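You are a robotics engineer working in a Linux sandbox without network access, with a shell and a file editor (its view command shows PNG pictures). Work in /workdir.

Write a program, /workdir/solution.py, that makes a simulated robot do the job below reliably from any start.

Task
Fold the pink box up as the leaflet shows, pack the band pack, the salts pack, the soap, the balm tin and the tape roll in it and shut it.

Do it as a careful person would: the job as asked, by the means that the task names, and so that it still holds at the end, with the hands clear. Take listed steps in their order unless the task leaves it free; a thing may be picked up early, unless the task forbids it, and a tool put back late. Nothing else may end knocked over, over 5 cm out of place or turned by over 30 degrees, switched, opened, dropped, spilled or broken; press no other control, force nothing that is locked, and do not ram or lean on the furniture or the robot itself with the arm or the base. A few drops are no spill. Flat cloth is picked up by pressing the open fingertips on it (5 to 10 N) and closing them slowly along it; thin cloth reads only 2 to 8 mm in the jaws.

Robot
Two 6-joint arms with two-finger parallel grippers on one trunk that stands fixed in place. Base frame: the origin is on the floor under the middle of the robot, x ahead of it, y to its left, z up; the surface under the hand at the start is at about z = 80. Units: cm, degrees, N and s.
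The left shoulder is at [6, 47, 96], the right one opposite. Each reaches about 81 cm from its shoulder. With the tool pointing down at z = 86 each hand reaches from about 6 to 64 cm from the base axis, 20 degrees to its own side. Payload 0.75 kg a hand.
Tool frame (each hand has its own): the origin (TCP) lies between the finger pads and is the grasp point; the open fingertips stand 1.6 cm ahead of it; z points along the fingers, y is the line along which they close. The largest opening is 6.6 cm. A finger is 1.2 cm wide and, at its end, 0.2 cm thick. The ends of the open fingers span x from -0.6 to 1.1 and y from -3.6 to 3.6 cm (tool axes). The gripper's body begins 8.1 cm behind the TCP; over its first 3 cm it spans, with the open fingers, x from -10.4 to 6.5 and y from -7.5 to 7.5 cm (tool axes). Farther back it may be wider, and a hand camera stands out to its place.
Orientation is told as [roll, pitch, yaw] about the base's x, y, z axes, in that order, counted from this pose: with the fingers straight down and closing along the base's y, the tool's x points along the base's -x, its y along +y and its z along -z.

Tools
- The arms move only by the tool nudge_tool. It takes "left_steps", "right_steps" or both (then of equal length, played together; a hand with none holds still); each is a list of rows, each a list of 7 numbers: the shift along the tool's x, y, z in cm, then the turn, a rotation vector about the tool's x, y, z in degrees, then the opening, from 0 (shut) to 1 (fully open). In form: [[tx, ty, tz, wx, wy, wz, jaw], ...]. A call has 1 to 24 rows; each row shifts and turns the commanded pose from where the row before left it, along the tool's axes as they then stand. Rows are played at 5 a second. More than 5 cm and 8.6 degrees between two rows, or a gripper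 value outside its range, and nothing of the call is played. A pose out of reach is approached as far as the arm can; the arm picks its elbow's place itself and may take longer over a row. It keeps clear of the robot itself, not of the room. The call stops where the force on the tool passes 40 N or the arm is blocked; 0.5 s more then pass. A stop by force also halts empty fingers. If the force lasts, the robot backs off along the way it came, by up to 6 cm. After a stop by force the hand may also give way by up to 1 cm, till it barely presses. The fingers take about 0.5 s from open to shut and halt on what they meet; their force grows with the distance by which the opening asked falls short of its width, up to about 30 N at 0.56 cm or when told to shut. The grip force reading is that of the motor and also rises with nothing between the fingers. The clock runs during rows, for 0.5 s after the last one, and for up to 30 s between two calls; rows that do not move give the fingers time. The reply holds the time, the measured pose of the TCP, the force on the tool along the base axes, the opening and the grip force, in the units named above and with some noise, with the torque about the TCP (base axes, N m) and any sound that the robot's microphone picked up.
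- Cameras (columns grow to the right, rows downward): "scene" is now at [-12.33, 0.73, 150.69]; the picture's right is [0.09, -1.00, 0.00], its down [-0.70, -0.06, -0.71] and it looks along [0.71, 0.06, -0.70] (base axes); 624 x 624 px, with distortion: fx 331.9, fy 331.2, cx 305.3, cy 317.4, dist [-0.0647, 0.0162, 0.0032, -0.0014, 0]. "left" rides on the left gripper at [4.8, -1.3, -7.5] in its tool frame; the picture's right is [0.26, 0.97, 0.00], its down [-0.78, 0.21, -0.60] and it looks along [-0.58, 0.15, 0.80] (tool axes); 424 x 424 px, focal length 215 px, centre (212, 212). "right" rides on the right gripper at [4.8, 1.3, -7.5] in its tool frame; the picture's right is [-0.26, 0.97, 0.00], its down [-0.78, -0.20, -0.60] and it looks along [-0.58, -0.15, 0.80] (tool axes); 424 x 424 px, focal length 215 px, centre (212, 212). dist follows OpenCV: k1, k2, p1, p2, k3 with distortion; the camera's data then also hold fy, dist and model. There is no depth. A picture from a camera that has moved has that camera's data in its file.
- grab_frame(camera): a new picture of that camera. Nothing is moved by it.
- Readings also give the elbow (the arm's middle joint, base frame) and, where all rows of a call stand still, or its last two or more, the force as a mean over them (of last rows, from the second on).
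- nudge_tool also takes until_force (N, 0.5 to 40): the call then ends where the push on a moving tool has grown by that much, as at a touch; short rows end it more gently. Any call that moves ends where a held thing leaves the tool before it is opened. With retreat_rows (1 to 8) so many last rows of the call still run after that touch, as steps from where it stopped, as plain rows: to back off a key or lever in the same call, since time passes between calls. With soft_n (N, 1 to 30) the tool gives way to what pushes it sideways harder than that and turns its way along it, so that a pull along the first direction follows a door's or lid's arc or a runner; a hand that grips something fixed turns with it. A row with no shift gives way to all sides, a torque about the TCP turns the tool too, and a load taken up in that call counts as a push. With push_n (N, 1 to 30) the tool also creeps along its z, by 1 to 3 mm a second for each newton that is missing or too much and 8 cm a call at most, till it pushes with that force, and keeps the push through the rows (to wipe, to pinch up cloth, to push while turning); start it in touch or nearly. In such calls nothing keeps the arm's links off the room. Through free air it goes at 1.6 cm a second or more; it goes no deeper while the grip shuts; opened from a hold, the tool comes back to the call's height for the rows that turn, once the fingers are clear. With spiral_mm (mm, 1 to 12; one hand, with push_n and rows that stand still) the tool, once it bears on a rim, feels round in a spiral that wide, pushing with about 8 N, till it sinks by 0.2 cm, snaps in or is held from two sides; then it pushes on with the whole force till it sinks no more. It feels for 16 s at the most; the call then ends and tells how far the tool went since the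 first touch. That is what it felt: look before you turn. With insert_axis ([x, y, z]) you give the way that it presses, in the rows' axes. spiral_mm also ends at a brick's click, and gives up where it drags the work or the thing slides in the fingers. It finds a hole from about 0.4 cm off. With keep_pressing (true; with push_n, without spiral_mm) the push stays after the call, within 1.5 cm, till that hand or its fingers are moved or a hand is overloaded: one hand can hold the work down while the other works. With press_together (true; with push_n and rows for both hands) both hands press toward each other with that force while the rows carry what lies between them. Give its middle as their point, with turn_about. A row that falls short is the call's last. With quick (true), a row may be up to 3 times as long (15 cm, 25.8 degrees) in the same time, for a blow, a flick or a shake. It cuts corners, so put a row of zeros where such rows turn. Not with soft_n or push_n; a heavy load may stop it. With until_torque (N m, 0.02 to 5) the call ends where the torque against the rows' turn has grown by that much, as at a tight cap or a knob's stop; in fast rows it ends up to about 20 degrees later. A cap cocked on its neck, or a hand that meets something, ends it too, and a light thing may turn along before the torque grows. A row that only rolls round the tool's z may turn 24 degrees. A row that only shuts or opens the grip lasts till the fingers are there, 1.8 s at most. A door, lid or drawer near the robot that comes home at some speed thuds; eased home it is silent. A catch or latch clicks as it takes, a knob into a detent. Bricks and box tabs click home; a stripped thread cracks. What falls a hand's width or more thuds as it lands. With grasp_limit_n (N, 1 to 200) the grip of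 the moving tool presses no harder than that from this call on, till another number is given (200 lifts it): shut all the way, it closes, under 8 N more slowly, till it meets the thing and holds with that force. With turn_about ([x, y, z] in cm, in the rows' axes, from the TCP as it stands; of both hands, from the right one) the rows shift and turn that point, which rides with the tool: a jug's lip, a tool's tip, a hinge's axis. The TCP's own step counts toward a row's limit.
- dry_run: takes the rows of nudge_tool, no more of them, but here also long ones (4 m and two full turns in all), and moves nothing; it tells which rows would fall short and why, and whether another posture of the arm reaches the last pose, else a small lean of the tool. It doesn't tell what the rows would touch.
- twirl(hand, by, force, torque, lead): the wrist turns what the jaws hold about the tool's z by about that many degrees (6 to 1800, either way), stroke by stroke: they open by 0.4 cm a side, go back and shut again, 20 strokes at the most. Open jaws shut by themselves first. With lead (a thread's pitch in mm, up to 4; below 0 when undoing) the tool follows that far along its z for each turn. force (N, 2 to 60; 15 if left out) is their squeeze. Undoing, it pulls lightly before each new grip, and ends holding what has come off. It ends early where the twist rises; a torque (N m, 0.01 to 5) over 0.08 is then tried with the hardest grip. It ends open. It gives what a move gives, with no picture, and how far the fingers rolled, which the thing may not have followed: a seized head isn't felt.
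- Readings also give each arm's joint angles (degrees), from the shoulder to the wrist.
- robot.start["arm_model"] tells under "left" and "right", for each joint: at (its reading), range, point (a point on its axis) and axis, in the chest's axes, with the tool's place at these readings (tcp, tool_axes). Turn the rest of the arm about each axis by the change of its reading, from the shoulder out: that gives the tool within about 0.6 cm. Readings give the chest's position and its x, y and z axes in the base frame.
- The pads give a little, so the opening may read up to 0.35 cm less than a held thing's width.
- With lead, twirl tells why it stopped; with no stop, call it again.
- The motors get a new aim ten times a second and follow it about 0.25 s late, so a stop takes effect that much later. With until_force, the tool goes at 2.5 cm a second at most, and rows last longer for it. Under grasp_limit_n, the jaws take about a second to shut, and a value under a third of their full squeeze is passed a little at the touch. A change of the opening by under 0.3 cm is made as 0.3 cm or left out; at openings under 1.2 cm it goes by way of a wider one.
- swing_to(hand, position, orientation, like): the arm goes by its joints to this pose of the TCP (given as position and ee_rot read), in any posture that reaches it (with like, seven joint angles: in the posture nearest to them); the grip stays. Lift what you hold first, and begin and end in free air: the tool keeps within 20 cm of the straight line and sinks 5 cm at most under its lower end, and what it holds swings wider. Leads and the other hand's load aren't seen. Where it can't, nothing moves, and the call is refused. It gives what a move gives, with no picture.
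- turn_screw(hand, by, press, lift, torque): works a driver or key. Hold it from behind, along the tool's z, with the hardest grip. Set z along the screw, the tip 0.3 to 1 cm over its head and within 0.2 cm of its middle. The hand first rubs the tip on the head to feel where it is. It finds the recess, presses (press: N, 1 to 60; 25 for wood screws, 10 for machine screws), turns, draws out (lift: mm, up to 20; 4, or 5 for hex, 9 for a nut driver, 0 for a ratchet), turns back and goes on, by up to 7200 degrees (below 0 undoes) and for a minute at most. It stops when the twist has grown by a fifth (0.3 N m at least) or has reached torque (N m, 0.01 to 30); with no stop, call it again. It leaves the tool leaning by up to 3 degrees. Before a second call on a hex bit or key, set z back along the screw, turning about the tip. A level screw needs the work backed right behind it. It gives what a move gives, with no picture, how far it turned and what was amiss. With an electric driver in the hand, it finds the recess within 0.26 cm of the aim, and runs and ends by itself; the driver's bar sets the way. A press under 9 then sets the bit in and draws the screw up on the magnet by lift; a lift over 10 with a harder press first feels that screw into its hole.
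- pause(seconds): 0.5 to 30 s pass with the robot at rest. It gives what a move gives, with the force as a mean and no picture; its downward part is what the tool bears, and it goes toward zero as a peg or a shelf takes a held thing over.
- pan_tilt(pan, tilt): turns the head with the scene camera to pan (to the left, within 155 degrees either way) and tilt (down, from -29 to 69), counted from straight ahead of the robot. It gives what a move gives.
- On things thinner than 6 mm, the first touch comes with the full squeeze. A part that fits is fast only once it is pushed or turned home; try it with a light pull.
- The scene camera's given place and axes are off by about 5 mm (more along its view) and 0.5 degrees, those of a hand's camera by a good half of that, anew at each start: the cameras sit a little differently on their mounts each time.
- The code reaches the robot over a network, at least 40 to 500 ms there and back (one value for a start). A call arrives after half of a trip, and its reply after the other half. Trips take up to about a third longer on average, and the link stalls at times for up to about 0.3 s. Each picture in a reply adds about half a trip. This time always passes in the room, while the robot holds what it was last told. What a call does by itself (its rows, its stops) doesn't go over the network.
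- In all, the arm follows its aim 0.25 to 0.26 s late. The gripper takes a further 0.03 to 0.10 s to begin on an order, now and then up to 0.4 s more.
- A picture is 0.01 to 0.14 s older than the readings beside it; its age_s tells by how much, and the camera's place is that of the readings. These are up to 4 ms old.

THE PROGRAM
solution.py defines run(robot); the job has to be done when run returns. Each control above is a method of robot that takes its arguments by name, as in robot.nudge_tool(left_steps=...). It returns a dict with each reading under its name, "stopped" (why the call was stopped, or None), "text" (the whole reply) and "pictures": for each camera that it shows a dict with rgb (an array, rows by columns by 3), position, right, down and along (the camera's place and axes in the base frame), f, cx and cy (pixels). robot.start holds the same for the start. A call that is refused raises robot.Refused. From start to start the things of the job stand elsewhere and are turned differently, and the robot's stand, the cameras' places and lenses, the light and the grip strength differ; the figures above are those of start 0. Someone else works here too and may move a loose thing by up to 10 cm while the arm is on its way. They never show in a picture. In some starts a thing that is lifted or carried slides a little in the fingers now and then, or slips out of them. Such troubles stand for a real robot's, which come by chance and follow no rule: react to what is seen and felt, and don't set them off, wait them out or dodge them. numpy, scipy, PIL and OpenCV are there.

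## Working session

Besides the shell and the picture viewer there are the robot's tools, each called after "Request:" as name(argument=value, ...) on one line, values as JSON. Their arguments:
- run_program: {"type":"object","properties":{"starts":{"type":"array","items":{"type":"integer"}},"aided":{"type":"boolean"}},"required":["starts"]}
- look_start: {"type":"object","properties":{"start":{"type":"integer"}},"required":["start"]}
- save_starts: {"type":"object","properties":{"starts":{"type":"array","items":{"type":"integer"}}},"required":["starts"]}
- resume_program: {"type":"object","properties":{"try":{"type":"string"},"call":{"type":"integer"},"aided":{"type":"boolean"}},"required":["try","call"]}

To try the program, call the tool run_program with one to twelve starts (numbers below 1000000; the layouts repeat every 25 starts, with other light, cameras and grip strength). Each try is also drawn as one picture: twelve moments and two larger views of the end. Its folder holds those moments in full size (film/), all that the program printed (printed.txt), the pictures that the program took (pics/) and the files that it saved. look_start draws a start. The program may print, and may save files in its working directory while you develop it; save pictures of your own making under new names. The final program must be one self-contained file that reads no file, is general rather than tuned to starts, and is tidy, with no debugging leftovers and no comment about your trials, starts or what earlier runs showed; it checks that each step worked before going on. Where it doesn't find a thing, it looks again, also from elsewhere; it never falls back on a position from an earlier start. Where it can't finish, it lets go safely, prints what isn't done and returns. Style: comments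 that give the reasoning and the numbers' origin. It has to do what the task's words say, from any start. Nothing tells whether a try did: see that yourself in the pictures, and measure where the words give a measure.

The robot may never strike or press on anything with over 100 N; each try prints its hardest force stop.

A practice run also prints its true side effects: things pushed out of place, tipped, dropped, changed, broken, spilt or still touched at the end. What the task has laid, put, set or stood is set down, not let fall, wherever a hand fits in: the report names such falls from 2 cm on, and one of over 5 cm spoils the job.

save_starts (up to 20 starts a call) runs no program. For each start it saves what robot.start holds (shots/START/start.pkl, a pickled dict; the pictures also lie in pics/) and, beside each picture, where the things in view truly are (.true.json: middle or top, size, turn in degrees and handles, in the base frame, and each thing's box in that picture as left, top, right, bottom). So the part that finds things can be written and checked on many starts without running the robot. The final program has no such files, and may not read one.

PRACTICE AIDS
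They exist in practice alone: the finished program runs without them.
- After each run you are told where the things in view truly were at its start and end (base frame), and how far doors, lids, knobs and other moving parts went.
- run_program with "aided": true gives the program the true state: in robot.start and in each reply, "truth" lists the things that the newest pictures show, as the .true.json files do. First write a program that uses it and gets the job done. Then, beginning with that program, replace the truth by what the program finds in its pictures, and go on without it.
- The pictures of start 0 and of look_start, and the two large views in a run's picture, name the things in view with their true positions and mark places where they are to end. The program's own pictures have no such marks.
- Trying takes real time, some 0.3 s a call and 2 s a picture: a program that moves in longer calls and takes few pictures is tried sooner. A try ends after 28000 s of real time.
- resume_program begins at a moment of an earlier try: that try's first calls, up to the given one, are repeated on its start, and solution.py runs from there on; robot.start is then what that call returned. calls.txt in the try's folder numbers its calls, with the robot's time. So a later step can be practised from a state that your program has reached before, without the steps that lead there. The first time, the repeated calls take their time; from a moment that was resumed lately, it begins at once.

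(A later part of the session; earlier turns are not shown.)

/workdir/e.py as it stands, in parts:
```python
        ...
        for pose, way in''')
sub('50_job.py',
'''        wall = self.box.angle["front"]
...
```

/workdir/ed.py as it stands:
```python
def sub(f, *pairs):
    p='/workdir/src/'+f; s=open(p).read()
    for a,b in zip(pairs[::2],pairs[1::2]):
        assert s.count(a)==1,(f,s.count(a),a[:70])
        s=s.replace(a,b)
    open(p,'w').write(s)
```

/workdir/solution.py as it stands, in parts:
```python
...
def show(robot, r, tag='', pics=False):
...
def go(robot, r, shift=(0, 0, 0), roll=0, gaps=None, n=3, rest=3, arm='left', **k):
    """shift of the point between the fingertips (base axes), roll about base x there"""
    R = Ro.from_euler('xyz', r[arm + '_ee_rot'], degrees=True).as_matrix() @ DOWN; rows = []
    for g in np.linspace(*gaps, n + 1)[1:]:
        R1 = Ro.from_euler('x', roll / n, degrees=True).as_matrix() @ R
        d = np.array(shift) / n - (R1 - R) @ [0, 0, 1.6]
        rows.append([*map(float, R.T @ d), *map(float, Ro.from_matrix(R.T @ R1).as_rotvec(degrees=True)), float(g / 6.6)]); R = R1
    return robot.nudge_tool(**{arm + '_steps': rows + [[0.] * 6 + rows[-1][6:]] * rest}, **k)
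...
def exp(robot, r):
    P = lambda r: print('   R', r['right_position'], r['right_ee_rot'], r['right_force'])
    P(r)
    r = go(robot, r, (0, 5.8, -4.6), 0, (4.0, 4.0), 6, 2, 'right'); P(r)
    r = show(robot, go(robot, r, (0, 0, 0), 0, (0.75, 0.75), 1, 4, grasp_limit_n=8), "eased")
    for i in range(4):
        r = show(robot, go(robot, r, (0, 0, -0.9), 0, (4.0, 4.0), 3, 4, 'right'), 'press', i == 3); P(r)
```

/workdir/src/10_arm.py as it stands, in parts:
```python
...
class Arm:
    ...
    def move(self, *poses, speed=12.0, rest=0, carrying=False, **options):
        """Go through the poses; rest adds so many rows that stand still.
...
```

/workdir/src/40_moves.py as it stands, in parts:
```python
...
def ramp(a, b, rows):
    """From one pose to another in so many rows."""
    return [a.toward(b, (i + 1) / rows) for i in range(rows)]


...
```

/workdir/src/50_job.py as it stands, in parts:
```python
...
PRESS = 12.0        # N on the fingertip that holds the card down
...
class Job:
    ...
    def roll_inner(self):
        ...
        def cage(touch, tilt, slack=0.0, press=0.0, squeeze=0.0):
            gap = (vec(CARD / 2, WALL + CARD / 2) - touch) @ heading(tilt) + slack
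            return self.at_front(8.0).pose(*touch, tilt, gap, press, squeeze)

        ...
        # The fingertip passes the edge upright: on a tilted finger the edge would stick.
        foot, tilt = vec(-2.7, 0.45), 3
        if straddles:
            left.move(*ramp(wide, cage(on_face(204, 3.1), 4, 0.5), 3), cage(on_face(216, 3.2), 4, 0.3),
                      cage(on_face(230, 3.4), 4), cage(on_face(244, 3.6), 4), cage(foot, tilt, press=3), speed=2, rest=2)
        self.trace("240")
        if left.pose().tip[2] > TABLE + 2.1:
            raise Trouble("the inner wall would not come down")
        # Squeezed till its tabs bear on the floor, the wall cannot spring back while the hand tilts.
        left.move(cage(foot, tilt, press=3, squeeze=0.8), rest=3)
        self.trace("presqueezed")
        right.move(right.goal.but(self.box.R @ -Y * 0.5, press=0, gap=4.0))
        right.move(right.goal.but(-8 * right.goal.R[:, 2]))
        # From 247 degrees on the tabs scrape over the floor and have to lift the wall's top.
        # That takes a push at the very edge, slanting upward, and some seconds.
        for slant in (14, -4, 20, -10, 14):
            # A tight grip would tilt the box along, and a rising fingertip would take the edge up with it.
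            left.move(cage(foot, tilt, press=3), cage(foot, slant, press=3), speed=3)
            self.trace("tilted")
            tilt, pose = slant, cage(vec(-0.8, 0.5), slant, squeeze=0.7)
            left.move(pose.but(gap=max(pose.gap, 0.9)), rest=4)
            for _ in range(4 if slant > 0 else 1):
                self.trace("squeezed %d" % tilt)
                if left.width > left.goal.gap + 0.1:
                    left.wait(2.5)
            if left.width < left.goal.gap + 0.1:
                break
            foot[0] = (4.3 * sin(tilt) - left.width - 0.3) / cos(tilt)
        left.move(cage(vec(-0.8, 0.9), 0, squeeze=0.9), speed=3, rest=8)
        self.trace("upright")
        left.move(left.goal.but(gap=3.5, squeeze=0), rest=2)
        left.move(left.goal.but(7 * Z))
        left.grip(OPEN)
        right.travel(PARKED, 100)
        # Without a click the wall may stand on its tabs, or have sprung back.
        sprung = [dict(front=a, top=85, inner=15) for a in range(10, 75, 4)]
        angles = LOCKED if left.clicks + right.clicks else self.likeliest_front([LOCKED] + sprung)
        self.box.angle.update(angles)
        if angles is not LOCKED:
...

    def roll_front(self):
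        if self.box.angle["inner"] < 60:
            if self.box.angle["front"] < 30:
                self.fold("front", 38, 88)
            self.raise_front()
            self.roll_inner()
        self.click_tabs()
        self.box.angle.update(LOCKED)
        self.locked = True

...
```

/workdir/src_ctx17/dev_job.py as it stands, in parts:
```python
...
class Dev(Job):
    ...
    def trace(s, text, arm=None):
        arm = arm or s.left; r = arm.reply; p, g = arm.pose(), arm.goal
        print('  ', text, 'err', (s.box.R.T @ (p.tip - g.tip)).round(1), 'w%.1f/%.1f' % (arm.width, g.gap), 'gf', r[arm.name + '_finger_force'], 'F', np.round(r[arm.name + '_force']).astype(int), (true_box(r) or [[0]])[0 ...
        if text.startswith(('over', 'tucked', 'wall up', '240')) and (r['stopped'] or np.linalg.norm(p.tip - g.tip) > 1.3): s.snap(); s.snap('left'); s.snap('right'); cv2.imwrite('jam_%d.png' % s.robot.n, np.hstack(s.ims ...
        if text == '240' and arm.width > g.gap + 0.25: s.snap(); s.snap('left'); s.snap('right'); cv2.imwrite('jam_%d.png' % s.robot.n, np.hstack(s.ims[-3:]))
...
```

Request:
resume_program(try="118_start534", call=477, aided=true)

```text
start 534: the program ran to its end; ended at 873 s after 17 calls; force stops 0; side effects: kit box front is still touched; kit box roll is still touched; kit box inner is still touched; picture: runs/127_start534/film.png
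truly, at the start (base frame, cm): pink box middle [45.3, 28.3, 80.1], turned 7.0 degrees; band pack middle [29.6, 2.0, 81.5], turned 2.0 degrees; pink box inside top [45.3, 28.5, 80.3], turned 7.0 degrees; salts pack middle [29.3, -5.4, 81.6], turned -5.0 degrees; soap middle [29.3, -12.7, 81.3], turned 1.0 degrees; balm tin middle [39.4, -1.7, 81.3], turned -1.0 degrees; tape roll middle [39.2, -10.2, 81.6], turned -1.0 degrees; dark goods tray middle [34.1, -5.6, 80.5], turned -1.0 degrees; clear key middle [53.1, -8.5, 85.9], slid to -0.0 (shut 0.0, open 0.2); start key middle [53.1, -4.5, 85.9], slid to -0.0 (shut 0.0, open 0.2); add key middle [53.1, -0.5, 85.9], slid to -0.0 (shut 0.0, open 0.2); pink box back wall middle [44.1, 38.8, 80.1], turned to -0.0 degrees (shut 90.0, open 0.0); hold timer middle [52.5, -4.5, 82.9], turned -90.0 degrees; strap ring middle [49.7, -14.5, 80.2], turned 0.0 degrees; pink box left back ear middle [30.6, 37.2, 80.1], turned to 0.0 degrees (shut 90.0, open 0.0); pink box left side middle [31.8, 26.7, 80.1], turned to 0.0 degrees (shut 90.0, open 0.0)
truly, at the end (base frame, cm): pink box middle [39.7, 23.3, 80.1], turned 0.0 degrees; band pack middle [29.6, 2.0, 81.5], turned 2.0 degrees; pink box inside top [39.7, 23.5, 80.3], turned 0.0 degrees; salts pack middle [29.3, -5.4, 81.6], turned -5.0 degrees; soap middle [29.3, -12.7, 81.3], turned 1.0 degrees; balm tin middle [39.4, -1.7, 81.3], turned -1.0 degrees; tape roll middle [39.2, -10.2, 81.6], turned -1.0 degrees; pink box front wall middle [39.7, 15.2, 82.6], turned to 90.5 degrees (shut 90.0, open 0.0); pink box right side middle [50.9, 23.3, 82.6], turned to 88.6 degrees (shut 90.0, open 0.0); pink box inner wall middle [39.7, 15.8, 82.8], turned to 105.4 degrees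 (shut 90.0, open 0.0); pink box wall top middle [39.7, 15.5, 85.1], turned to 74.9 degrees (shut 90.0, open 0.0); pink box left side middle [28.5, 23.3, 82.6], turned to 88.6 degrees (shut 90.0, open 0.0); pink box right back ear middle [48.3, 32.0, 82.7], turned to 71.2 degrees (shut 90.0, open 0.0); pink box left back ear middle [31.1, 31.9, 82.7], turned to 73.3 degrees (shut 90.0, open 0.0); add key middle [53.1, -0.5, 85.9], slid to -0.0 (shut 0.0, open 0.2); pink box back wall middle [39.7, 33.9, 80.1], turned to 0.0 degrees (shut 90.0, open 0.0)
truly, parts that move: clear key slides from 0 (shut) to 2 (open) mm: -0 at the start, -0 to -0 on the way, -0 at the end; start key slides from 0 (shut) to 2 (open) mm: -0 at the start, -0 to -0 on the way, -0 at the end; add key slides from 0 (shut) to 2 (open) mm: -0 at the start, -0 to -0 on the way, -0 at the end; pink box back wall turns from 90 (shut) to 0 (open) degrees: -0 at the start, -0.3 to -0 on the way, 0 at the end; pink box left back ear turns from 90 (shut) to 0 (open) degrees: 0 at the start, 0 to 73.3 on the way, 73.3 at the end; pink box left side turns from 90 (shut) to 0 (open) degrees: 0 at the start, 0 to 88.6 on the way, 88.6 at the end; pink box front wall turns from 90 (shut) to 0 (open) degrees: 90.1 at the start, 90.1 to 90.5 on the way, 90.5 at the end; pink box inner wall turns from 90 (shut) to 0 (open) degrees: 112 at the start, 105.4 to 112 on the way, 105.4 at the end
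```

```bash
cd /workdir && grep -v '^ *$' runs/127_start534/printed.txt
```

```text
   R [30.94, 9.91, 91.34] [-41.1, 1.1, -177.1] [6.7, 12.7, -3.0]
   R [31.3, 15.6, 89.26] [-42.8, 2.0, -177.3] [-7.2, -13.7, 0.3]
eased [15.8, 82.13] 0.4 F [2.9, 3.0] w 0.9 gf 5.4 [[23.1, 80.2], 0] front=90 inner=112 top=68  
press [15.8, 82.13] 0.4 F [2.8, 3.6] w 0.9 gf 6.2 [[23.1, 80.2], 0] front=90 inner=112 top=68  
   R [31.25, 15.61, 88.22] [-42.3, 1.8, -177.3] [-6.6, -12.8, 1.2]
press [15.8, 82.13] 0.4 F [2.6, 3.8] w 0.9 gf 6.1 [[23.1, 80.2], 0] front=90 inner=112 top=68  
   R [31.32, 15.86, 88.03] [-43.0, 2.2, -177.2] [1.0, 0.7, 4.3]
press [15.82, 82.1] 0.4 F [6.2, 1.8] w 0.9 gf 5.9 [[23.2, 80.1], 0] front=90 inner=110 top=70  
   R [31.31, 16.05, 87.98] [-43.9, 2.2, -177.4] [-1.1, -2.6, 9.2]
press [15.87, 82.06] 0.5 F [7.4, 1.7] w 0.9 gf 6.6 [[23.3, 80.1], 0] front=90 inner=105 top=75  
   R [31.3, 16.26, 87.96] [-44.7, 2.5, -177.5] [0.4, -1.9, 13.6]
```

```bash
cd /workdir && sed -i 's/(0.75, 0.75)/(1.0, 1.0)/; s/for i in range(4)/for i in range(6)/; s/i == 3)/False)/' solution.py; cat >> solution.py <<'EOF'
    r = show(robot, go(robot, r, (0, 0, 5), 0, (4.0, 4.0), 5, 1, 'right'), 'up')
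    r = show(robot, go(robot, r, (0, 0, 0), 0, (3.5, 3.5), 1, 8), 'open')
EOF
```

```text
(no output)
```

Request:
resume_program(try="118_start534", call=477, aided=true)

```text
start 534: the program ran to its end; ended at 883 s after 28 calls; force stops 0; side effects: kit box roll is still touched; picture: runs/128_start534/film.png
truly, at the start (base frame, cm): pink box middle [45.3, 28.3, 80.1], turned 7.0 degrees; band pack middle [29.6, 2.0, 81.5], turned 2.0 degrees; pink box inside top [45.3, 28.5, 80.3], turned 7.0 degrees; salts pack middle [29.3, -5.4, 81.6], turned -5.0 degrees; soap middle [29.3, -12.7, 81.3], turned 1.0 degrees; balm tin middle [39.4, -1.7, 81.3], turned -1.0 degrees; tape roll middle [39.2, -10.2, 81.6], turned -1.0 degrees; dark goods tray middle [34.1, -5.6, 80.5], turned -1.0 degrees; clear key middle [53.1, -8.5, 85.9], slid to -0.0 (shut 0.0, open 0.2); start key middle [53.1, -4.5, 85.9], slid to -0.0 (shut 0.0, open 0.2); add key middle [53.1, -0.5, 85.9], slid to -0.0 (shut 0.0, open 0.2); pink box back wall middle [44.1, 38.8, 80.1], turned to -0.0 degrees (shut 90.0, open 0.0); hold timer middle [52.5, -4.5, 82.9], turned -90.0 degrees; strap ring middle [49.7, -14.5, 80.2], turned 0.0 degrees; pink box left back ear middle [30.6, 37.2, 80.1], turned to 0.0 degrees (shut 90.0, open 0.0); pink box left side middle [31.8, 26.7, 80.1], turned to 0.0 degrees (shut 90.0, open 0.0)
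truly, at the end (base frame, cm): pink box middle [39.3, 22.9, 80.3], turned 0.0 degrees; band pack middle [29.6, 2.0, 81.5], turned 2.0 degrees; pink box inside top [39.3, 23.0, 80.4], turned 0.0 degrees; salts pack middle [29.3, -5.4, 81.6], turned -5.0 degrees; soap middle [29.3, -12.7, 81.3], turned 1.0 degrees; balm tin middle [39.4, -1.7, 81.3], turned -1.0 degrees; tape roll middle [39.2, -10.2, 81.6], turned -1.0 degrees; pink box right side middle [50.5, 22.9, 82.6], turned to 89.0 degrees (shut 90.0, open 0.0); pink box wall top middle [39.4, 15.0, 85.2], turned to 83.3 degrees (shut 90.0, open 0.0); pink box inner wall middle [39.4, 15.4, 82.9], turned to 95.8 degrees (shut 90.0, open 0.0); pink box front wall middle [39.4, 14.7, 82.7], turned to 89.4 degrees (shut 90.0, open 0.0); pink box left side middle [28.1, 22.8, 82.9], turned to 89.0 degrees (shut 90.0, open 0.0); pink box right back ear middle [47.9, 31.6, 82.7], turned to 71.2 degrees (shut 90.0, open 0.0); pink box left back ear middle [30.8, 31.4, 82.9], turned to 73.3 degrees (shut 90.0, open 0.0); add key middle [53.1, -0.5, 85.9], slid to -0.0 (shut 0.0, open 0.2); pink box back wall middle [39.3, 33.5, 80.3], turned to -0.1 degrees (shut 90.0, open 0.0)
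truly, parts that move: clear key slides from 0 (shut) to 2 (open) mm: -0 at the start, -0 to -0 on the way, -0 at the end; start key slides from 0 (shut) to 2 (open) mm: -0 at the start, -0 to -0 on the way, -0 at the end; add key slides from 0 (shut) to 2 (open) mm: -0 at the start, -0 to -0 on the way, -0 at the end; pink box back wall turns from 90 (shut) to 0 (open) degrees: -0 at the start, -0.3 to -0 on the way, -0.1 at the end; pink box left back ear turns from 90 (shut) to 0 (open) degrees: 0 at the start, 0 to 73.3 on the way, 73.3 at the end; pink box left side turns from 90 (shut) to 0 (open) degrees: 0 at the start, 0 to 89 on the way, 89 at the end; pink box front wall turns from 90 (shut) to 0 (open) degrees: 90.1 at the start, 89.4 to 90.5 on the way, 89.4 at the end; pink box inner wall turns from 90 (shut) to 0 (open) degrees: 112 at the start, 95.8 to 112 on the way, 95.8 at the end
```

```bash
cd /workdir && grep -v '^ *$' runs/128_start534/printed.txt
```

```text
   R [30.94, 9.91, 91.34] [-41.1, 1.1, -177.1] [6.7, 12.7, -3.0]
   R [31.3, 15.6, 89.26] [-42.8, 2.0, -177.3] [-7.2, -13.7, 0.3]
eased [15.79, 82.04] 0.4 F [3.2, 1.3] w 1.03 gf 2.3 [[23.0, 80.2], 0] front=90 inner=109 top=70  
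press [15.79, 82.04] 0.4 F [2.6, 2.3] w 1.01 gf 2.1 [[23.0, 80.2], 0] front=90 inner=109 top=70  
   R [31.23, 15.61, 88.25] [-42.3, 1.8, -177.3] [-5.3, -12.1, 1.9]
press [15.79, 82.04] 0.4 F [3.3, 2.3] w 1.01 gf 1.0 [[23.0, 80.1], 0] front=90 inner=108 top=70  
   R [31.31, 15.85, 88.03] [-43.0, 2.2, -177.2] [-1.7, -3.2, 4.9]
press [15.8, 82.02] 0.5 F [3.5, 1.3] w 0.99 gf 1.0 [[23.1, 80.1], 0] front=90 inner=101 top=78  
   R [31.31, 16.02, 87.93] [-43.8, 2.3, -177.4] [0.0, -1.0, 8.5]
press [15.82, 82.01] 0.5 F [3.3, 2.8] w 0.99 gf 0.4 [[23.2, 80.1], 0] front=90 inner=100 top=80 CLICK 
   R [31.34, 16.21, 87.93] [-44.6, 2.5, -177.5] [-0.7, -1.8, 12.9]
press [15.83, 82.0] 0.6 F [7.1, 0.1] w 0.99 gf 0.4 [[23.3, 80.1], 0] front=90 inner=99 top=82  
   R [31.4, 16.44, 87.92] [-45.5, 2.8, -177.6] [-1.6, -3.3, 17.1]
press [15.87, 81.98] 0.6 F [6.7, 0.9] w 0.99 gf 0.6 [[23.4, 80.1], 0] front=90 inner=97 top=84  
   R [31.46, 16.62, 87.85] [-46.1, 3.4, -177.4] [-0.3, -1.9, 19.1]
up [15.54, 81.97] 0.4 F [5.0, 2.4] w 1.01 gf 1.0 [[22.9, 80.3], 1] front=90 inner=96 top=84  
open [15.58, 81.97] 0.4 F [6.8, 0.9] w 3.49 gf 0.1 [[22.9, 80.3], 1] front=89 inner=96 top=83  
```

```bash
cd /workdir && cp -r src src_ctx20
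python3 - <<'EOF'
from ed import sub
sub('50_job.py', '''        # Squeezed till its tabs bear on the floor, the wall cannot spring back while the hand tilts.
''', '''        # Squeezed till its tabs bear on the floor, the wall cannot spring back as the other hand leaves.
''', '''        # That takes a push at the very edge, slanting upward, and some seconds.
        for slant in (14, -4, 20, -10, 14):
            # A tight grip would tilt the box along, and a rising fingertip would take the edge up with it.
            left.move(cage(foot, tilt, press=3), cage(foot, slant, press=3), speed=3)
            self.trace("tilted")
            tilt, pose = slant, cage(vec(-0.8, 0.5), slant, squeeze=0.7)
            left.move(pose.but(gap=max(pose.gap, 0.9)), rest=4)
            for _ in range(4 if slant > 0 else 1):
''', '''        # That takes a push at the very edge, and some seconds. An upward slant helps, but too
        # much of it unfolds the top crease and jams the wall, so it is added bit by bit.
        for slant in (3, 9, 15, 0, 20):
            if slant != tilt:
                # A tight grip would tilt the box along, and a rising fingertip would take the edge up with it.
                left.move(cage(foot, tilt, press=3), cage(foot, slant, press=3), speed=3)
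            tilt = slant
            left.move(cage(vec(-0.8, 0.5), tilt, squeeze=0.7), rest=4)
            for _ in range(4):
''', '''        left.move(cage(vec(-0.8, 0.9), 0, squeeze=0.9), speed=3, rest=8)
        self.trace("upright")
''', '''        left.move(cage(vec(-0.8, 0.7), 0, squeeze=0.9), speed=3, rest=8)
        self.trace("upright")
        if left.width < 1.3 and not left.clicks + right.clicks:
            self.press_home()
''', '''    def roll_front(self):
''', '''    def press_home(self):
        """The tabs hover over their slots: ease the grip on the double wall, and press its top with the other hand."""
        left, right = self.left, self.right
        left.move(left.goal.but(gap=1.0, squeeze=0), rest=4)
        self.trace("eased")
        closing = right.goal.R[:, 1] * np.sign(right.goal.R[2, 1])
        # The lower fingertip is aimed a little inside the wall, as the finger's back presses just as well.
        on_top = right.goal.but(tip=self.box.at(-8.5, FRONT_Y + 0.9, WALL + CARD + 0.1) + right.goal.gap / 2 * closing)
        if not left.clicks and right.move(on_top.but(1.5 * Z)):
            right.move(*ramp(right.goal, on_top.but(press=PRESS + 3), 5), rest=8)
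            self.trace("pressed home", right)
            right.move(*ramp(right.goal, on_top.but(1.5 * Z), 2), on_top.but(4 * Z + self.box.R @ -Y * 5))

    def roll_front(self):
''')
EOF
sh mk.sh x20 roll
```

```text
(no output)
```

Request:
run_program(starts=[534,543,518,529,546,547,548,549], aided=true)

```text
start 534: the program ran to its end; ended at 741 s after 412 calls; force stops 1, the hardest at 40 N; side effects: none; picture: runs/129_start534/film.png
truly, at the start (base frame, cm): pink box middle [45.3, 28.3, 80.1], turned 7.0 degrees; band pack middle [29.6, 2.0, 81.5], turned 2.0 degrees; pink box inside top [45.3, 28.5, 80.3], turned 7.0 degrees; salts pack middle [29.3, -5.4, 81.6], turned -5.0 degrees; soap middle [29.3, -12.7, 81.3], turned 1.0 degrees; balm tin middle [39.4, -1.7, 81.3], turned -1.0 degrees; tape roll middle [39.2, -10.2, 81.6], turned -1.0 degrees; dark goods tray middle [34.1, -5.6, 80.5], turned -1.0 degrees; clear key middle [53.1, -8.5, 85.9], slid to -0.0 (shut 0.0, open 0.2); start key middle [53.1, -4.5, 85.9], slid to -0.0 (shut 0.0, open 0.2); add key middle [53.1, -0.5, 85.9], slid to -0.0 (shut 0.0, open 0.2); pink box back wall middle [44.1, 38.8, 80.1], turned to -0.0 degrees (shut 90.0, open 0.0); hold timer middle [52.5, -4.5, 82.9], turned -90.0 degrees; strap ring middle [49.7, -14.5, 80.2], turned 0.0 degrees; pink box left back ear middle [30.6, 37.2, 80.1], turned to 0.0 degrees (shut 90.0, open 0.0); pink box left side middle [31.8, 26.7, 80.1], turned to 0.0 degrees (shut 90.0, open 0.0)
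truly, at the end (base frame, cm): pink box middle [39.2, 21.5, 80.2], turned 1.0 degrees; band pack middle [29.6, 2.0, 81.5], turned 2.0 degrees; pink box inside top [39.2, 21.7, 80.3], turned 1.0 degrees; salts pack middle [29.3, -5.4, 81.6], turned -5.0 degrees; soap middle [29.3, -12.7, 81.3], turned 1.0 degrees; balm tin middle [39.4, -1.7, 81.3], turned -1.0 degrees; tape roll middle [39.2, -10.2, 81.6], turned -1.0 degrees; pink box wall top middle [39.3, 13.7, 85.0], turned to 91.0 degrees (shut 90.0, open 0.0); pink box inner wall middle [39.3, 14.1, 82.6], turned to 88.1 degrees (shut 90.0, open 0.0); pink box front wall middle [39.3, 13.4, 82.6], turned to 89.4 degrees (shut 90.0, open 0.0); pink box right side middle [50.4, 21.7, 82.6], turned to 90.3 degrees (shut 90.0, open 0.0); pink box left side middle [28.1, 21.4, 82.6], turned to 90.3 degrees (shut 90.0, open 0.0); pink box left back ear middle [30.7, 29.9, 82.6], turned to 76.2 degrees (shut 90.0, open 0.0); pink box right back ear middle [47.6, 30.3, 82.6], turned to 72.0 degrees (shut 90.0, open 0.0); add key middle [53.1, -0.5, 85.9], slid to -0.0 (shut 0.0, open 0.2); pink box back wall middle [39.1, 32.2, 80.2], turned to -0.1 degrees (shut 90.0, open 0.0)
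truly, parts that move: clear key slides from 0 (shut) to 2 (open) mm: -0 at the start, -0 to -0 on the way, -0 at the end; start key slides from 0 (shut) to 2 (open) mm: -0 at the start, -0 to -0 on the way, -0 at the end; add key slides from 0 (shut) to 2 (open) mm: -0 at the start, -0 to -0 on the way, -0 at the end; pink box back wall turns from 90 (shut) to 0 (open) degrees: -0 at the start, -0.9 to 0.1 on the way, -0.1 at the end; pink box left back ear turns from 90 (shut) to 0 (open) degrees: 0 at the start, -46.2 to 140.6 on the way, 76.2 at the end; pink box left side turns from 90 (shut) to 0 (open) degrees: 0 at the start, 0 to 151.1 on the way, 90.3 at the end; pink box lid turns from 90 (shut) to 0 (open) degrees: 0 at the start, -0.1 to 0 on the way, -0 at the end; pink box front wall turns from 90 (shut) to 0 (open) degrees: -0 at the start, -0.2 to 90.5 on the way, 89.4 at the end

start 543: the program ran to its end; ended at 905 s after 429 calls; force stops 0; side effects: none; picture: runs/129_start543/film.png
truly, at the start (base frame, cm): pink box middle [45.0, 18.4, 80.1], turned 6.0 degrees; band pack middle [34.2, -12.8, 81.5], turned 10.0 degrees; pink box inside top [45.0, 18.5, 80.3], turned 6.0 degrees; salts pack middle [34.9, -20.2, 81.6], turned 3.0 degrees; soap middle [35.9, -27.4, 81.3], turned 9.0 degrees; balm tin middle [44.4, -15.1, 81.3], turned 7.0 degrees; tape roll middle [45.4, -23.5, 81.6], turned 7.0 degrees; pink box left front ear middle [32.6, 6.3, 80.1], turned to -0.0 degrees (shut 90.0, open 0.0); pink box left side middle [31.5, 17.0, 80.1], turned to 0.0 degrees (shut 90.0, open 0.0); dark goods tray middle [39.7, -19.7, 80.5], turned 7.0 degrees; pink box front wall middle [46.1, 7.8, 80.1], turned to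 -0.0 degrees (shut 90.0, open 0.0); pink box wall top middle [46.3, 5.0, 80.1], turned to -0.0 degrees (shut 90.0, open 0.0); pink box inner wall middle [46.6, 2.3, 80.1], turned to -0.0 degrees (shut 90.0, open 0.0); pink box left back ear middle [30.5, 27.6, 80.1], turned to 0.0 degrees (shut 90.0, open 0.0); start key middle [58.1, -19.5, 85.9], slid to -0.0 (shut 0.0, open 0.2); clear key middle [58.1, -23.5, 85.9], slid to -0.0 (shut 0.0, open 0.2)
truly, at the end (base frame, cm): pink box middle [39.9, 22.5, 80.2], turned 1.0 degrees; band pack middle [34.2, -12.8, 81.5], turned 10.0 degrees; pink box inside top [39.9, 22.6, 80.3], turned 1.0 degrees; salts pack middle [34.9, -20.2, 81.6], turned 3.0 degrees; soap middle [35.9, -27.4, 81.3], turned 9.0 degrees; balm tin middle [44.4, -15.1, 81.3], turned 7.0 degrees; tape roll middle [45.4, -23.5, 81.6], turned 7.0 degrees; pink box wall top middle [40.0, 14.6, 85.0], turned to 91.2 degrees (shut 90.0, open 0.0); pink box inner wall middle [40.0, 15.0, 82.6], turned to 87.9 degrees (shut 90.0, open 0.0); pink box front wall middle [40.1, 14.3, 82.6], turned to 89.4 degrees (shut 90.0, open 0.0); pink box left side middle [28.7, 22.2, 82.6], turned to 90.3 degrees (shut 90.0, open 0.0); pink box right side middle [51.0, 22.7, 82.6], turned to 90.3 degrees (shut 90.0, open 0.0); pink box left back ear middle [31.2, 30.9, 82.6], turned to 72.8 degrees (shut 90.0, open 0.0); pink box right back ear middle [48.2, 31.2, 82.6], turned to 73.8 degrees (shut 90.0, open 0.0); pink box back wall middle [39.6, 33.1, 80.2], turned to -0.1 degrees (shut 90.0, open 0.0); middle bench drawer middle [50.0, 20.0, 66.8], slid to 0.0 (shut 0.0, open 36.0)
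truly, parts that move: pink box left front ear turns from 90 (shut) to 0 (open) degrees: -0 at the start, -40 to 148.1 on the way, 89.6 at the end; pink box left side turns from 90 (shut) to 0 (open) degrees: 0 at the start, 0 to 149.5 on the way, 90.3 at the end; pink box front wall turns from 90 (shut) to 0 (open) degrees: -0 at the start, -0.4 to 89.9 on the way, 89.4 at the end; pink box wall top turns from 90 (shut) to 0 (open) degrees: -0 at the start, -0 to 149.9 on the way, 91.2 at the end; pink box inner wall turns from 90 (shut) to 0 (open) degrees: -0 at the start, -1.5 to 109.2 on the way, 87.9 at the end; pink box left back ear turns from 90 (shut) to 0 (open) degrees: 0 at the start, -39.9 to 133.9 on the way, 72.8 at the end; start key slides from 0 (shut) to 2 (open) mm: -0 at the start, -0 to -0 on the way, -0 at the end; clear key slides from 0 (shut) to 2 (open) mm: -0 at the start, -0 to -0 on the way, -0 at the end

start 518: the program ran to its end; ended at 781 s after 441 calls; force stops 0; side effects: none; picture: runs/129_start518/film.png
truly, at the start (base frame, cm): pink box middle [45.0, 18.4, 80.1], turned 6.0 degrees; band pack middle [34.2, -12.8, 81.5], turned 10.0 degrees; pink box inside top [45.0, 18.5, 80.3], turned 6.0 degrees; salts pack middle [34.9, -20.2, 81.6], turned 3.0 degrees; soap middle [35.9, -27.4, 81.3], turned 9.0 degrees; balm tin middle [44.4, -15.1, 81.3], turned 7.0 degrees; tape roll middle [45.4, -23.5, 81.6], turned 7.0 degrees; pink box left front ear middle [32.6, 6.3, 80.1], turned to -0.0 degrees (shut 90.0, open 0.0); pink box left side middle [31.5, 17.0, 80.1], turned to 0.0 degrees (shut 90.0, open 0.0); pink box front wall middle [46.1, 7.8, 80.1], turned to -0.0 degrees (shut 90.0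, open 0.0); pink box wall top middle [46.3, 5.0, 80.1], turned to -0.0 degrees (shut 90.0, open 0.0); pink box inner wall middle [46.6, 2.3, 80.1], turned to -0.0 degrees (shut 90.0, open 0.0); pink box left back ear middle [30.5, 27.6, 80.1], turned to 0.0 degrees (shut 90.0, open 0.0); dark goods tray middle [39.7, -19.7, 80.5], turned 7.0 degrees; pink box back wall middle [44.0, 28.9, 80.1], turned to -0.0 degrees (shut 90.0, open 0.0); pink box right front ear middle [59.6, 9.0, 80.1], turned to -0.0 degrees (shut 90.0, open 0.0)
truly, at the end (base frame, cm): pink box middle [39.8, 22.8, 80.2], turned 1.0 degrees; band pack middle [34.2, -12.8, 81.5], turned 10.0 degrees; pink box inside top [39.8, 22.9, 80.3], turned 1.0 degrees; salts pack middle [34.9, -20.2, 81.6], turned 3.0 degrees; soap middle [35.9, -27.4, 81.3], turned 9.0 degrees; balm tin middle [44.4, -15.1, 81.3], turned 7.0 degrees; tape roll middle [45.4, -23.5, 81.6], turned 7.0 degrees; pink box wall top middle [39.9, 14.9, 85.0], turned to 94.8 degrees (shut 90.0, open 0.0); pink box inner wall middle [39.9, 15.3, 82.6], turned to 84.3 degrees (shut 90.0, open 0.0); pink box front wall middle [40.0, 14.6, 82.6], turned to 89.5 degrees (shut 90.0, open 0.0); pink box right side middle [50.9, 23.0, 82.6], turned to 90.6 degrees (shut 90.0, open 0.0); pink box left side middle [28.6, 22.5, 82.6], turned to 90.6 degrees (shut 90.0, open 0.0); pink box left back ear middle [31.1, 31.1, 82.6], turned to 74.9 degrees (shut 90.0, open 0.0); pink box right back ear middle [48.1, 31.6, 82.6], turned to 71.8 degrees (shut 90.0, open 0.0); pink box back wall middle [39.5, 33.4, 80.2], turned to -0.1 degrees (shut 90.0, open 0.0); middle bench drawer middle [50.0, 20.0, 66.8], slid to 0.0 (shut 0.0, open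 36.0)
truly, parts that move: pink box left front ear turns from 90 (shut) to 0 (open) degrees: -0 at the start, -51 to 148.4 on the way, 89.6 at the end; pink box left side turns from 90 (shut) to 0 (open) degrees: 0 at the start, 0 to 152.4 on the way, 90.6 at the end; pink box front wall turns from 90 (shut) to 0 (open) degrees: -0 at the start, -0.2 to 90 on the way, 89.5 at the end; pink box wall top turns from 90 (shut) to 0 (open) degrees: -0 at the start, -0 to 141.3 on the way, 94.8 at the end; pink box inner wall turns from 90 (shut) to 0 (open) degrees: -0 at the start, -1.3 to 109.3 on the way, 84.3 at the end; pink box left back ear turns from 90 (shut) to 0 (open) degrees: 0 at the start, -50.9 to 138.6 on the way, 74.9 at the end; pink box back wall turns from 90 (shut) to 0 (open) degrees: -0 at the start, -1.1 to 0.1 on the way, -0.1 at the end; pink box right front ear turns from 90 (shut) to 0 (open) degrees: -0 at the start, -51.3 to 143.5 on the way, 85.5 at the end

start 529: the program ran to its end; ended at 805 s after 424 calls; force stops 0; side effects: none; picture: runs/129_start529/film.png
truly, at the start (base frame, cm): pink box middle [51.1, 28.3, 80.1], turned -13.0 degrees; band pack middle [52.9, 1.3, 81.5], turned -87.0 degrees; pink box inside top [51.1, 28.5, 80.3], turned -13.0 degrees; salts pack middle [45.5, 1.4, 81.6], turned -94.0 degrees; soap middle [38.2, 1.3, 81.3], turned -88.0 degrees; balm tin middle [49.4, -8.6, 81.3], turned -90.0 degrees; tape roll middle [40.9, -8.6, 81.6], turned -90.0 degrees; dark goods tray middle [45.4, -3.4, 80.5], turned -90.0 degrees; pink box inner wall middle [47.5, 12.6, 80.1], turned to -0.0 degrees (shut 90.0, open 0.0); pink box left front ear middle [35.4, 20.9, 80.1], turned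 to -0.0 degrees (shut 90.0, open 0.0); add key middle [63.1, -5.5, 85.9], slid to -0.0 (shut 0.0, open 0.2); start key middle [63.1, -9.5, 85.9], slid to -0.0 (shut 0.0, open 0.2); clear key middle [63.1, -13.5, 85.9], slid to -0.0 (shut 0.0, open 0.2); pink box wall top middle [48.1, 15.2, 80.1], turned to -0.0 degrees (shut 90.0, open 0.0); hold timer middle [62.5, -9.5, 82.9], turned -90.0 degrees; pink box left side middle [37.8, 31.3, 80.1], turned to 0.0 degrees (shut 90.0, open 0.0)
truly, at the end (base frame, cm): pink box middle [39.8, 22.0, 80.2], turned 0.0 degrees; band pack middle [52.9, 1.3, 81.5], turned -87.0 degrees; pink box inside top [39.8, 22.2, 80.3], turned 0.0 degrees; salts pack middle [45.5, 1.4, 81.6], turned -94.0 degrees; soap middle [38.2, 1.3, 81.3], turned -88.0 degrees; balm tin middle [49.4, -8.6, 81.3], turned -90.0 degrees; tape roll middle [40.9, -8.6, 81.6], turned -90.0 degrees; pink box wall top middle [39.7, 14.1, 85.0], turned to 93.2 degrees (shut 90.0, open 0.0); pink box inner wall middle [39.7, 14.5, 82.6], turned to 86.0 degrees (shut 90.0, open 0.0); pink box front wall middle [39.7, 13.8, 82.6], turned to 89.4 degrees (shut 90.0, open 0.0); pink box right side middle [50.9, 21.9, 82.6], turned to 90.8 degrees (shut 90.0, open 0.0); pink box left side middle [28.7, 22.1, 82.6], turned to 90.4 degrees (shut 90.0, open 0.0); pink box left back ear middle [31.4, 30.5, 82.6], turned to 76.2 degrees (shut 90.0, open 0.0); pink box right back ear middle [48.3, 30.5, 82.6], turned to 73.5 degrees (shut 90.0, open 0.0); pink box back wall middle [39.9, 32.6, 80.2], turned to -0.1 degrees (shut 90.0, open 0.0); dark goods tray middle [45.4, -3.4, 80.5], turned -90.0 degrees
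truly, parts that move: pink box inner wall turns from 90 (shut) to 0 (open) degrees: -0 at the start, -2.9 to 107.7 on the way, 86 at the end; pink box left front ear turns from 90 (shut) to 0 (open) degrees: -0 at the start, -43.9 to 150.2 on the way, 89.6 at the end; add key slides from 0 (shut) to 2 (open) mm: -0 at the start, -0 to -0 on the way, -0 at the end; start key slides from 0 (shut) to 2 (open) mm: -0 at the start, -0 to -0 on the way, -0 at the end; clear key slides from 0 (shut) to 2 (open) mm: -0 at the start, -0 to -0 on the way, -0 at the end; pink box wall top turns from 90 (shut) to 0 (open) degrees: -0 at the start, -0 to 153.7 on the way, 93.2 at the end; pink box left side turns from 90 (shut) to 0 (open) degrees: 0 at the start, 0 to 150.4 on the way, 90.4 at the end; pink box front wall turns from 90 (shut) to 0 (open) degrees: -0 at the start, -0.4 to 91.6 on the way, 89.4 at the end

start 546: the program ran to its end; ended at 762 s after 386 calls; force stops 0; side effects: none; picture: runs/129_start546/film.png
truly, at the start (base frame, cm): pink box middle [49.8, 25.8, 80.1], turned 36.0 degrees; band pack middle [53.5, -4.4, 81.5], turned -87.0 degrees; pink box inside top [49.7, 26.0, 80.3], turned 36.0 degrees; salts pack middle [46.1, -4.2, 81.6], turned -94.0 degrees; soap middle [38.8, -4.3, 81.3], turned -88.0 degrees; balm tin middle [50.0, -14.2, 81.3], turned -90.0 degrees; tape roll middle [41.5, -14.2, 81.6], turned -90.0 degrees; pink box left side middle [38.8, 17.8, 80.1], turned to 0.0 degrees (shut 90.0, open 0.0); pink box left back ear middle [32.6, 26.4, 80.1], turned to 0.0 degrees (shut 90.0, open 0.0); dark goods tray middle [46.0, -9.0, 80.5], turned -90.0 degrees; pink box left front ear middle [45.1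, 9.1, 80.1], turned to -0.0 degrees (shut 90.0, open 0.0); pink box left lid wing middle [27.2, 35.4, 80.1], turned to 0.0 degrees (shut 90.0, open 0.0); pink box back wall middle [43.5, 34.4, 80.1], turned to -0.0 degrees (shut 90.0, open 0.0); pink box front wall middle [56.0, 17.2, 80.1], turned to -0.0 degrees (shut 90.0, open 0.0); start key middle [63.1, -14.5, 85.9], slid to -0.0 (shut 0.0, open 0.2); add key middle [63.1, -10.5, 85.9], slid to -0.0 (shut 0.0, open 0.2)
truly, at the end (base frame, cm): pink box middle [39.7, 22.4, 80.2], turned 2.0 degrees; band pack middle [53.5, -4.4, 81.5], turned -87.0 degrees; pink box inside top [39.7, 22.6, 80.3], turned 2.0 degrees; salts pack middle [46.1, -4.2, 81.6], turned -94.0 degrees; soap middle [38.8, -4.3, 81.3], turned -88.0 degrees; balm tin middle [50.0, -14.2, 81.3], turned -90.0 degrees; tape roll middle [41.5, -14.2, 81.6], turned -90.0 degrees; pink box wall top middle [40.0, 14.5, 85.0], turned to 91.7 degrees (shut 90.0, open 0.0); pink box inner wall middle [40.0, 14.9, 82.6], turned to 87.5 degrees (shut 90.0, open 0.0); pink box front wall middle [40.0, 14.2, 82.6], turned to 89.4 degrees (shut 90.0, open 0.0); pink box right side middle [50.8, 22.8, 82.6], turned to 90.4 degrees (shut 90.0, open 0.0); pink box left side middle [28.6, 22.0, 82.6], turned to 90.4 degrees (shut 90.0, open 0.0); pink box left back ear middle [31.0, 30.6, 82.6], turned to 74.8 degrees (shut 90.0, open 0.0); pink box right back ear middle [47.9, 31.3, 82.6], turned to 73.4 degrees (shut 90.0, open 0.0); pink box back wall middle [39.4, 33.0, 80.2], turned to -0.1 degrees (shut 90.0, open 0.0); dark goods tray middle [46.0, -9.0, 80.5], turned -90.0 degrees
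truly, parts that move: pink box left side turns from 90 (shut) to 0 (open) degrees: 0 at the start, 0 to 149.9 on the way, 90.4 at the end; pink box left back ear turns from 90 (shut) to 0 (open) degrees: 0 at the start, -41.7 to 138.4 on the way, 74.8 at the end; pink box left front ear turns from 90 (shut) to 0 (open) degrees: -0 at the start, -41.7 to 148.9 on the way, 89.6 at the end; pink box left lid wing turns from 90 (shut) to 0 (open) degrees: 0 at the start, 0 to 0 on the way, -0 at the end; pink box back wall turns from 90 (shut) to 0 (open) degrees: -0 at the start, -0.9 to 0.1 on the way, -0.1 at the end; pink box front wall turns from 90 (shut) to 0 (open) degrees: -0 at the start, -0.2 to 90.5 on the way, 89.4 at the end; start key slides from 0 (shut) to 2 (open) mm: -0 at the start, -0 to -0 on the way, -0 at the end; add key slides from 0 (shut) to 2 (open) mm: -0 at the start, -0 to -0 on the way, -0 at the end

start 547: the program ran to its end; ended at 872 s after 455 calls; force stops 0; side effects: none; picture: runs/129_start547/film.png
truly, at the start (base frame, cm): pink box middle [40.1, 24.0, 80.1], turned 11.0 degrees; band pack middle [43.1, -4.3, 81.5], turned -89.0 degrees; pink box inside top [40.1, 24.2, 80.3], turned 11.0 degrees; salts pack middle [35.7, -3.9, 81.6], turned -96.0 degrees; soap middle [28.4, -3.7, 81.3], turned -90.0 degrees; balm tin middle [39.3, -14.0, 81.3], turned -92.0 degrees; tape roll middle [30.8, -13.7, 81.6], turned -92.0 degrees; pink box front wall middle [42.1, 13.6, 80.1], turned to -0.0 degrees (shut 90.0, open 0.0); pink box left side middle [26.7, 21.4, 80.1], turned to 0.0 degrees (shut 90.0, open 0.0); pink box wall top middle [42.7, 10.8, 80.1], turned to -0.0 degrees (shut 90.0, open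 0.0); pink box left front ear middle [28.8, 10.8, 80.1], turned to -0.0 degrees (shut 90.0, open 0.0); dark goods tray middle [35.5, -8.6, 80.5], turned -92.0 degrees; pink box back wall middle [38.1, 34.4, 80.1], turned to -0.0 degrees (shut 90.0, open 0.0); pink box inner wall middle [43.2, 8.2, 80.1], turned to -0.0 degrees (shut 90.0, open 0.0); pink box left back ear middle [24.7, 31.8, 80.1], turned to 0.0 degrees (shut 90.0, open 0.0); pink box right side middle [53.5, 26.6, 80.1], turned to 0.0 degrees (shut 90.0, open 0.0)
truly, at the end (base frame, cm): pink box middle [39.7, 22.0, 80.2], turned 1.0 degrees; band pack middle [43.1, -4.3, 81.5], turned -89.0 degrees; pink box inside top [39.7, 22.2, 80.3], turned 1.0 degrees; salts pack middle [35.7, -3.9, 81.6], turned -96.0 degrees; soap middle [28.4, -3.7, 81.3], turned -90.0 degrees; balm tin middle [39.3, -14.0, 81.3], turned -92.0 degrees; tape roll middle [30.8, -13.7, 81.6], turned -92.0 degrees; pink box wall top middle [39.8, 14.2, 85.0], turned to 91.3 degrees (shut 90.0, open 0.0); pink box inner wall middle [39.8, 14.6, 82.6], turned to 87.9 degrees (shut 90.0, open 0.0); pink box front wall middle [39.8, 13.9, 82.6], turned to 89.4 degrees (shut 90.0, open 0.0); pink box right side middle [50.8, 22.2, 82.6], turned to 90.3 degrees (shut 90.0, open 0.0); pink box left side middle [28.5, 21.8, 82.6], turned to 90.3 degrees (shut 90.0, open 0.0); pink box left back ear middle [31.1, 30.3, 82.6], turned to 76.9 degrees (shut 90.0, open 0.0); pink box right back ear middle [48.0, 30.8, 82.6], turned to 73.7 degrees (shut 90.0, open 0.0); pink box back wall middle [39.5, 32.7, 80.2], turned to -0.0 degrees (shut 90.0, open 0.0); dark goods tray middle [35.5, -8.6, 80.5], turned -92.0 degrees
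truly, parts that move: pink box front wall turns from 90 (shut) to 0 (open) degrees: -0 at the start, -0.4 to 90.5 on the way, 89.4 at the end; pink box left side turns from 90 (shut) to 0 (open) degrees: 0 at the start, 0 to 150 on the way, 90.3 at the end; pink box wall top turns from 90 (shut) to 0 (open) degrees: -0 at the start, -0.1 to 148.4 on the way, 91.3 at the end; pink box left front ear turns from 90 (shut) to 0 (open) degrees: -0 at the start, -42.1 to 129.4 on the way, 89.6 at the end; pink box back wall turns from 90 (shut) to 0 (open) degrees: -0 at the start, -0.9 to 0.5 on the way, -0 at the end; pink box inner wall turns from 90 (shut) to 0 (open) degrees: -0 at the start, -1.3 to 108.9 on the way, 87.9 at the end; pink box left back ear turns from 90 (shut) to 0 (open) degrees: 0 at the start, -42.1 to 139.5 on the way, 76.9 at the end; pink box right side turns from 90 (shut) to 0 (open) degrees: 0 at the start, 0 to 152.1 on the way, 90.3 at the end

start 548: the program ran to its end; ended at 782 s after 438 calls; force stops 1, the hardest at 40 N; side effects: none; picture: runs/129_start548/film.png
truly, at the start (base frame, cm): pink box middle [41.4, 20.3, 80.1], turned -2.0 degrees; band pack middle [38.8, -27.5, 81.5], turned -176.0 degrees; pink box inside top [41.4, 20.5, 80.3], turned -2.0 degrees; salts pack middle [38.9, -20.1, 81.6], turned 177.0 degrees; soap middle [38.6, -12.8, 81.3], turned -177.0 degrees; balm tin middle [28.9, -24.3, 81.3], turned -179.0 degrees; tape roll middle [28.7, -15.8, 81.6], turned -179.0 degrees; dark goods tray middle [34.1, -20.2, 80.5], turned -179.0 degrees; clear key middle [53.1, -18.5, 85.9], slid to -0.0 (shut 0.0, open 0.2); pink box left front ear middle [27.4, 10.0, 80.1], turned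 to -0.0 degrees (shut 90.0, open 0.0); start key middle [53.1, -14.5, 85.9], slid to -0.0 (shut 0.0, open 0.2); strap ring middle [49.7, -24.5, 80.2], turned 0.0 degrees; pink box left side middle [27.8, 20.7, 80.1], turned to 0.0 degrees (shut 90.0, open 0.0); add key middle [53.1, -10.5, 85.9], slid to -0.0 (shut 0.0, open 0.2); hold timer middle [52.5, -14.5, 82.9], turned -90.0 degrees; pink box front wall middle [41.0, 9.7, 80.1], turned to -0.0 degrees (shut 90.0, open 0.0)
truly, at the end (base frame, cm): pink box middle [39.2, 23.8, 80.2], turned 1.0 degrees; band pack middle [38.8, -27.5, 81.5], turned -176.0 degrees; pink box inside top [39.2, 24.0, 80.3], turned 1.0 degrees; salts pack middle [38.9, -20.1, 81.6], turned 177.0 degrees; soap middle [38.6, -12.8, 81.3], turned -177.0 degrees; balm tin middle [28.9, -24.3, 81.3], turned -179.0 degrees; tape roll middle [28.7, -15.8, 81.6], turned -179.0 degrees; pink box wall top middle [39.3, 15.9, 85.0], turned to 90.7 degrees (shut 90.0, open 0.0); pink box inner wall middle [39.3, 16.3, 82.6], turned to 88.4 degrees (shut 90.0, open 0.0); pink box front wall middle [39.4, 15.6, 82.6], turned to 89.4 degrees (shut 90.0, open 0.0); pink box right side middle [50.2, 24.0, 82.6], turned to 91.4 degrees (shut 90.0, open 0.0); pink box left side middle [28.0, 23.5, 82.6], turned to 90.4 degrees (shut 90.0, open 0.0); pink box left back ear middle [30.5, 32.1, 82.6], turned to 74.9 degrees (shut 90.0, open 0.0); pink box right back ear middle [47.4, 32.6, 82.5], turned to 72.5 degrees (shut 90.0, open 0.0); pink box back wall middle [38.9, 34.4, 80.2], turned to -0.0 degrees (shut 90.0, open 0.0); middle bench drawer middle [45.0, 25.0, 66.8], slid to 0.0 (shut 0.0, open 36.0)
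truly, parts that move: clear key slides from 0 (shut) to 2 (open) mm: -0 at the start, -0 to -0 on the way, -0 at the end; pink box left front ear turns from 90 (shut) to 0 (open) degrees: -0 at the start, -48.1 to 149.3 on the way, 89.6 at the end; start key slides from 0 (shut) to 2 (open) mm: -0 at the start, -0 to -0 on the way, -0 at the end; pink box left side turns from 90 (shut) to 0 (open) degrees: 0 at the start, 0 to 151.6 on the way, 90.4 at the end; add key slides from 0 (shut) to 2 (open) mm: -0 at the start, -0 to -0 on the way, -0 at the end; pink box front wall turns from 90 (shut) to 0 (open) degrees: -0 at the start, -0.7 to 90 on the way, 89.4 at the end; pink box wall top turns from 90 (shut) to 0 (open) degrees: -0 at the start, -0 to 145.9 on the way, 90.7 at the end; pink box inner wall turns from 90 (shut) to 0 (open) degrees: -0 at the start, -1.2 to 107.9 on the way, 88.4 at the end

start 549: the program ran to its end; ended at 828 s after 406 calls; force stops 0; side effects: none; picture: runs/129_start549/film.png
truly, at the start (base frame, cm): pink box middle [51.8, 17.2, 80.1], turned 21.0 degrees; band pack middle [48.5, -9.4, 81.5], turned -87.0 degrees; pink box inside top [51.7, 17.4, 80.3], turned 21.0 degrees; salts pack middle [41.1, -9.2, 81.6], turned -94.0 degrees; soap middle [33.8, -9.3, 81.3], turned -88.0 degrees; balm tin middle [45.0, -19.2, 81.3], turned -90.0 degrees; tape roll middle [36.5, -19.2, 81.6], turned -90.0 degrees; dark goods tray middle [41.0, -14.0, 80.5], turned -90.0 degrees; clear key middle [58.1, -23.5, 85.9], slid to -0.0 (shut 0.0, open 0.2); start key middle [58.1, -19.5, 85.9], slid to -0.0 (shut 0.0, open 0.2); add key middle [58.1, -15.5, 85.9], slid to -0.0 (shut 0.0, open 0.2); hold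 timer middle [57.5, -19.5, 82.9], turned -90.0 degrees; strap ring middle [54.7, -29.5, 80.2], turned 0.0 degrees; pink box left back ear middle [35.3, 22.3, 80.1], turned to 0.0 degrees (shut 90.0, open 0.0); pink box left side middle [39.1, 12.4, 80.1], turned to 0.0 degrees (shut 90.0, open 0.0); pink box left front ear middle [42.9, 2.3, 80.1], turned to -0.0 degrees (shut 90.0, open 0.0)
truly, at the end (base frame, cm): pink box middle [39.7, 22.8, 80.2], turned -2.0 degrees; band pack middle [48.5, -9.4, 81.5], turned -87.0 degrees; pink box inside top [39.7, 22.9, 80.3], turned -2.0 degrees; salts pack middle [41.1, -9.2, 81.6], turned -94.0 degrees; soap middle [33.8, -9.3, 81.3], turned -88.0 degrees; balm tin middle [45.0, -19.2, 81.3], turned -90.0 degrees; tape roll middle [36.5, -19.2, 81.6], turned -90.0 degrees; pink box wall top middle [39.5, 14.9, 85.0], turned to 91.7 degrees (shut 90.0, open 0.0); pink box inner wall middle [39.5, 15.3, 82.6], turned to 87.4 degrees (shut 90.0, open 0.0); pink box front wall middle [39.5, 14.6, 82.6], turned to 89.4 degrees (shut 90.0, open 0.0); pink box right side middle [50.8, 22.4, 82.6], turned to 91.5 degrees (shut 90.0, open 0.0); pink box left side middle [28.6, 23.1, 82.6], turned to 90.7 degrees (shut 90.0, open 0.0); pink box left back ear middle [31.5, 31.5, 82.6], turned to 75.2 degrees (shut 90.0, open 0.0); pink box right back ear middle [48.4, 31.1, 82.5], turned to 74.5 degrees (shut 90.0, open 0.0); pink box back wall middle [40.0, 33.4, 80.2], turned to -0.0 degrees (shut 90.0, open 0.0); middle bench drawer middle [50.0, 20.0, 66.8], slid to 0.0 (shut 0.0, open 36.0)
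truly, parts that move: clear key slides from 0 (shut) to 2 (open) mm: -0 at the start, -0 to -0 on the way, -0 at the end; start key slides from 0 (shut) to 2 (open) mm: -0 at the start, -0 to -0 on the way, -0 at the end; add key slides from 0 (shut) to 2 (open) mm: -0 at the start, -0 to -0 on the way, -0 at the end; pink box left back ear turns from 90 (shut) to 0 (open) degrees: 0 at the start, -39.3 to 139.3 on the way, 75.2 at the end; pink box left side turns from 90 (shut) to 0 (open) degrees: 0 at the start, 0 to 149.3 on the way, 90.7 at the end; pink box left front ear turns from 90 (shut) to 0 (open) degrees: -0 at the start, -39.3 to 133.6 on the way, 89.6 at the end; pink box left lid wing turns from 90 (shut) to 0 (open) degrees: 0 at the start, 0 to 0.2 on the way, 0 at the end; pink box back wall turns from 90 (shut) to 0 (open) degrees: -0 at the start, -1 to 0.6 on the way, -0 at the end
```

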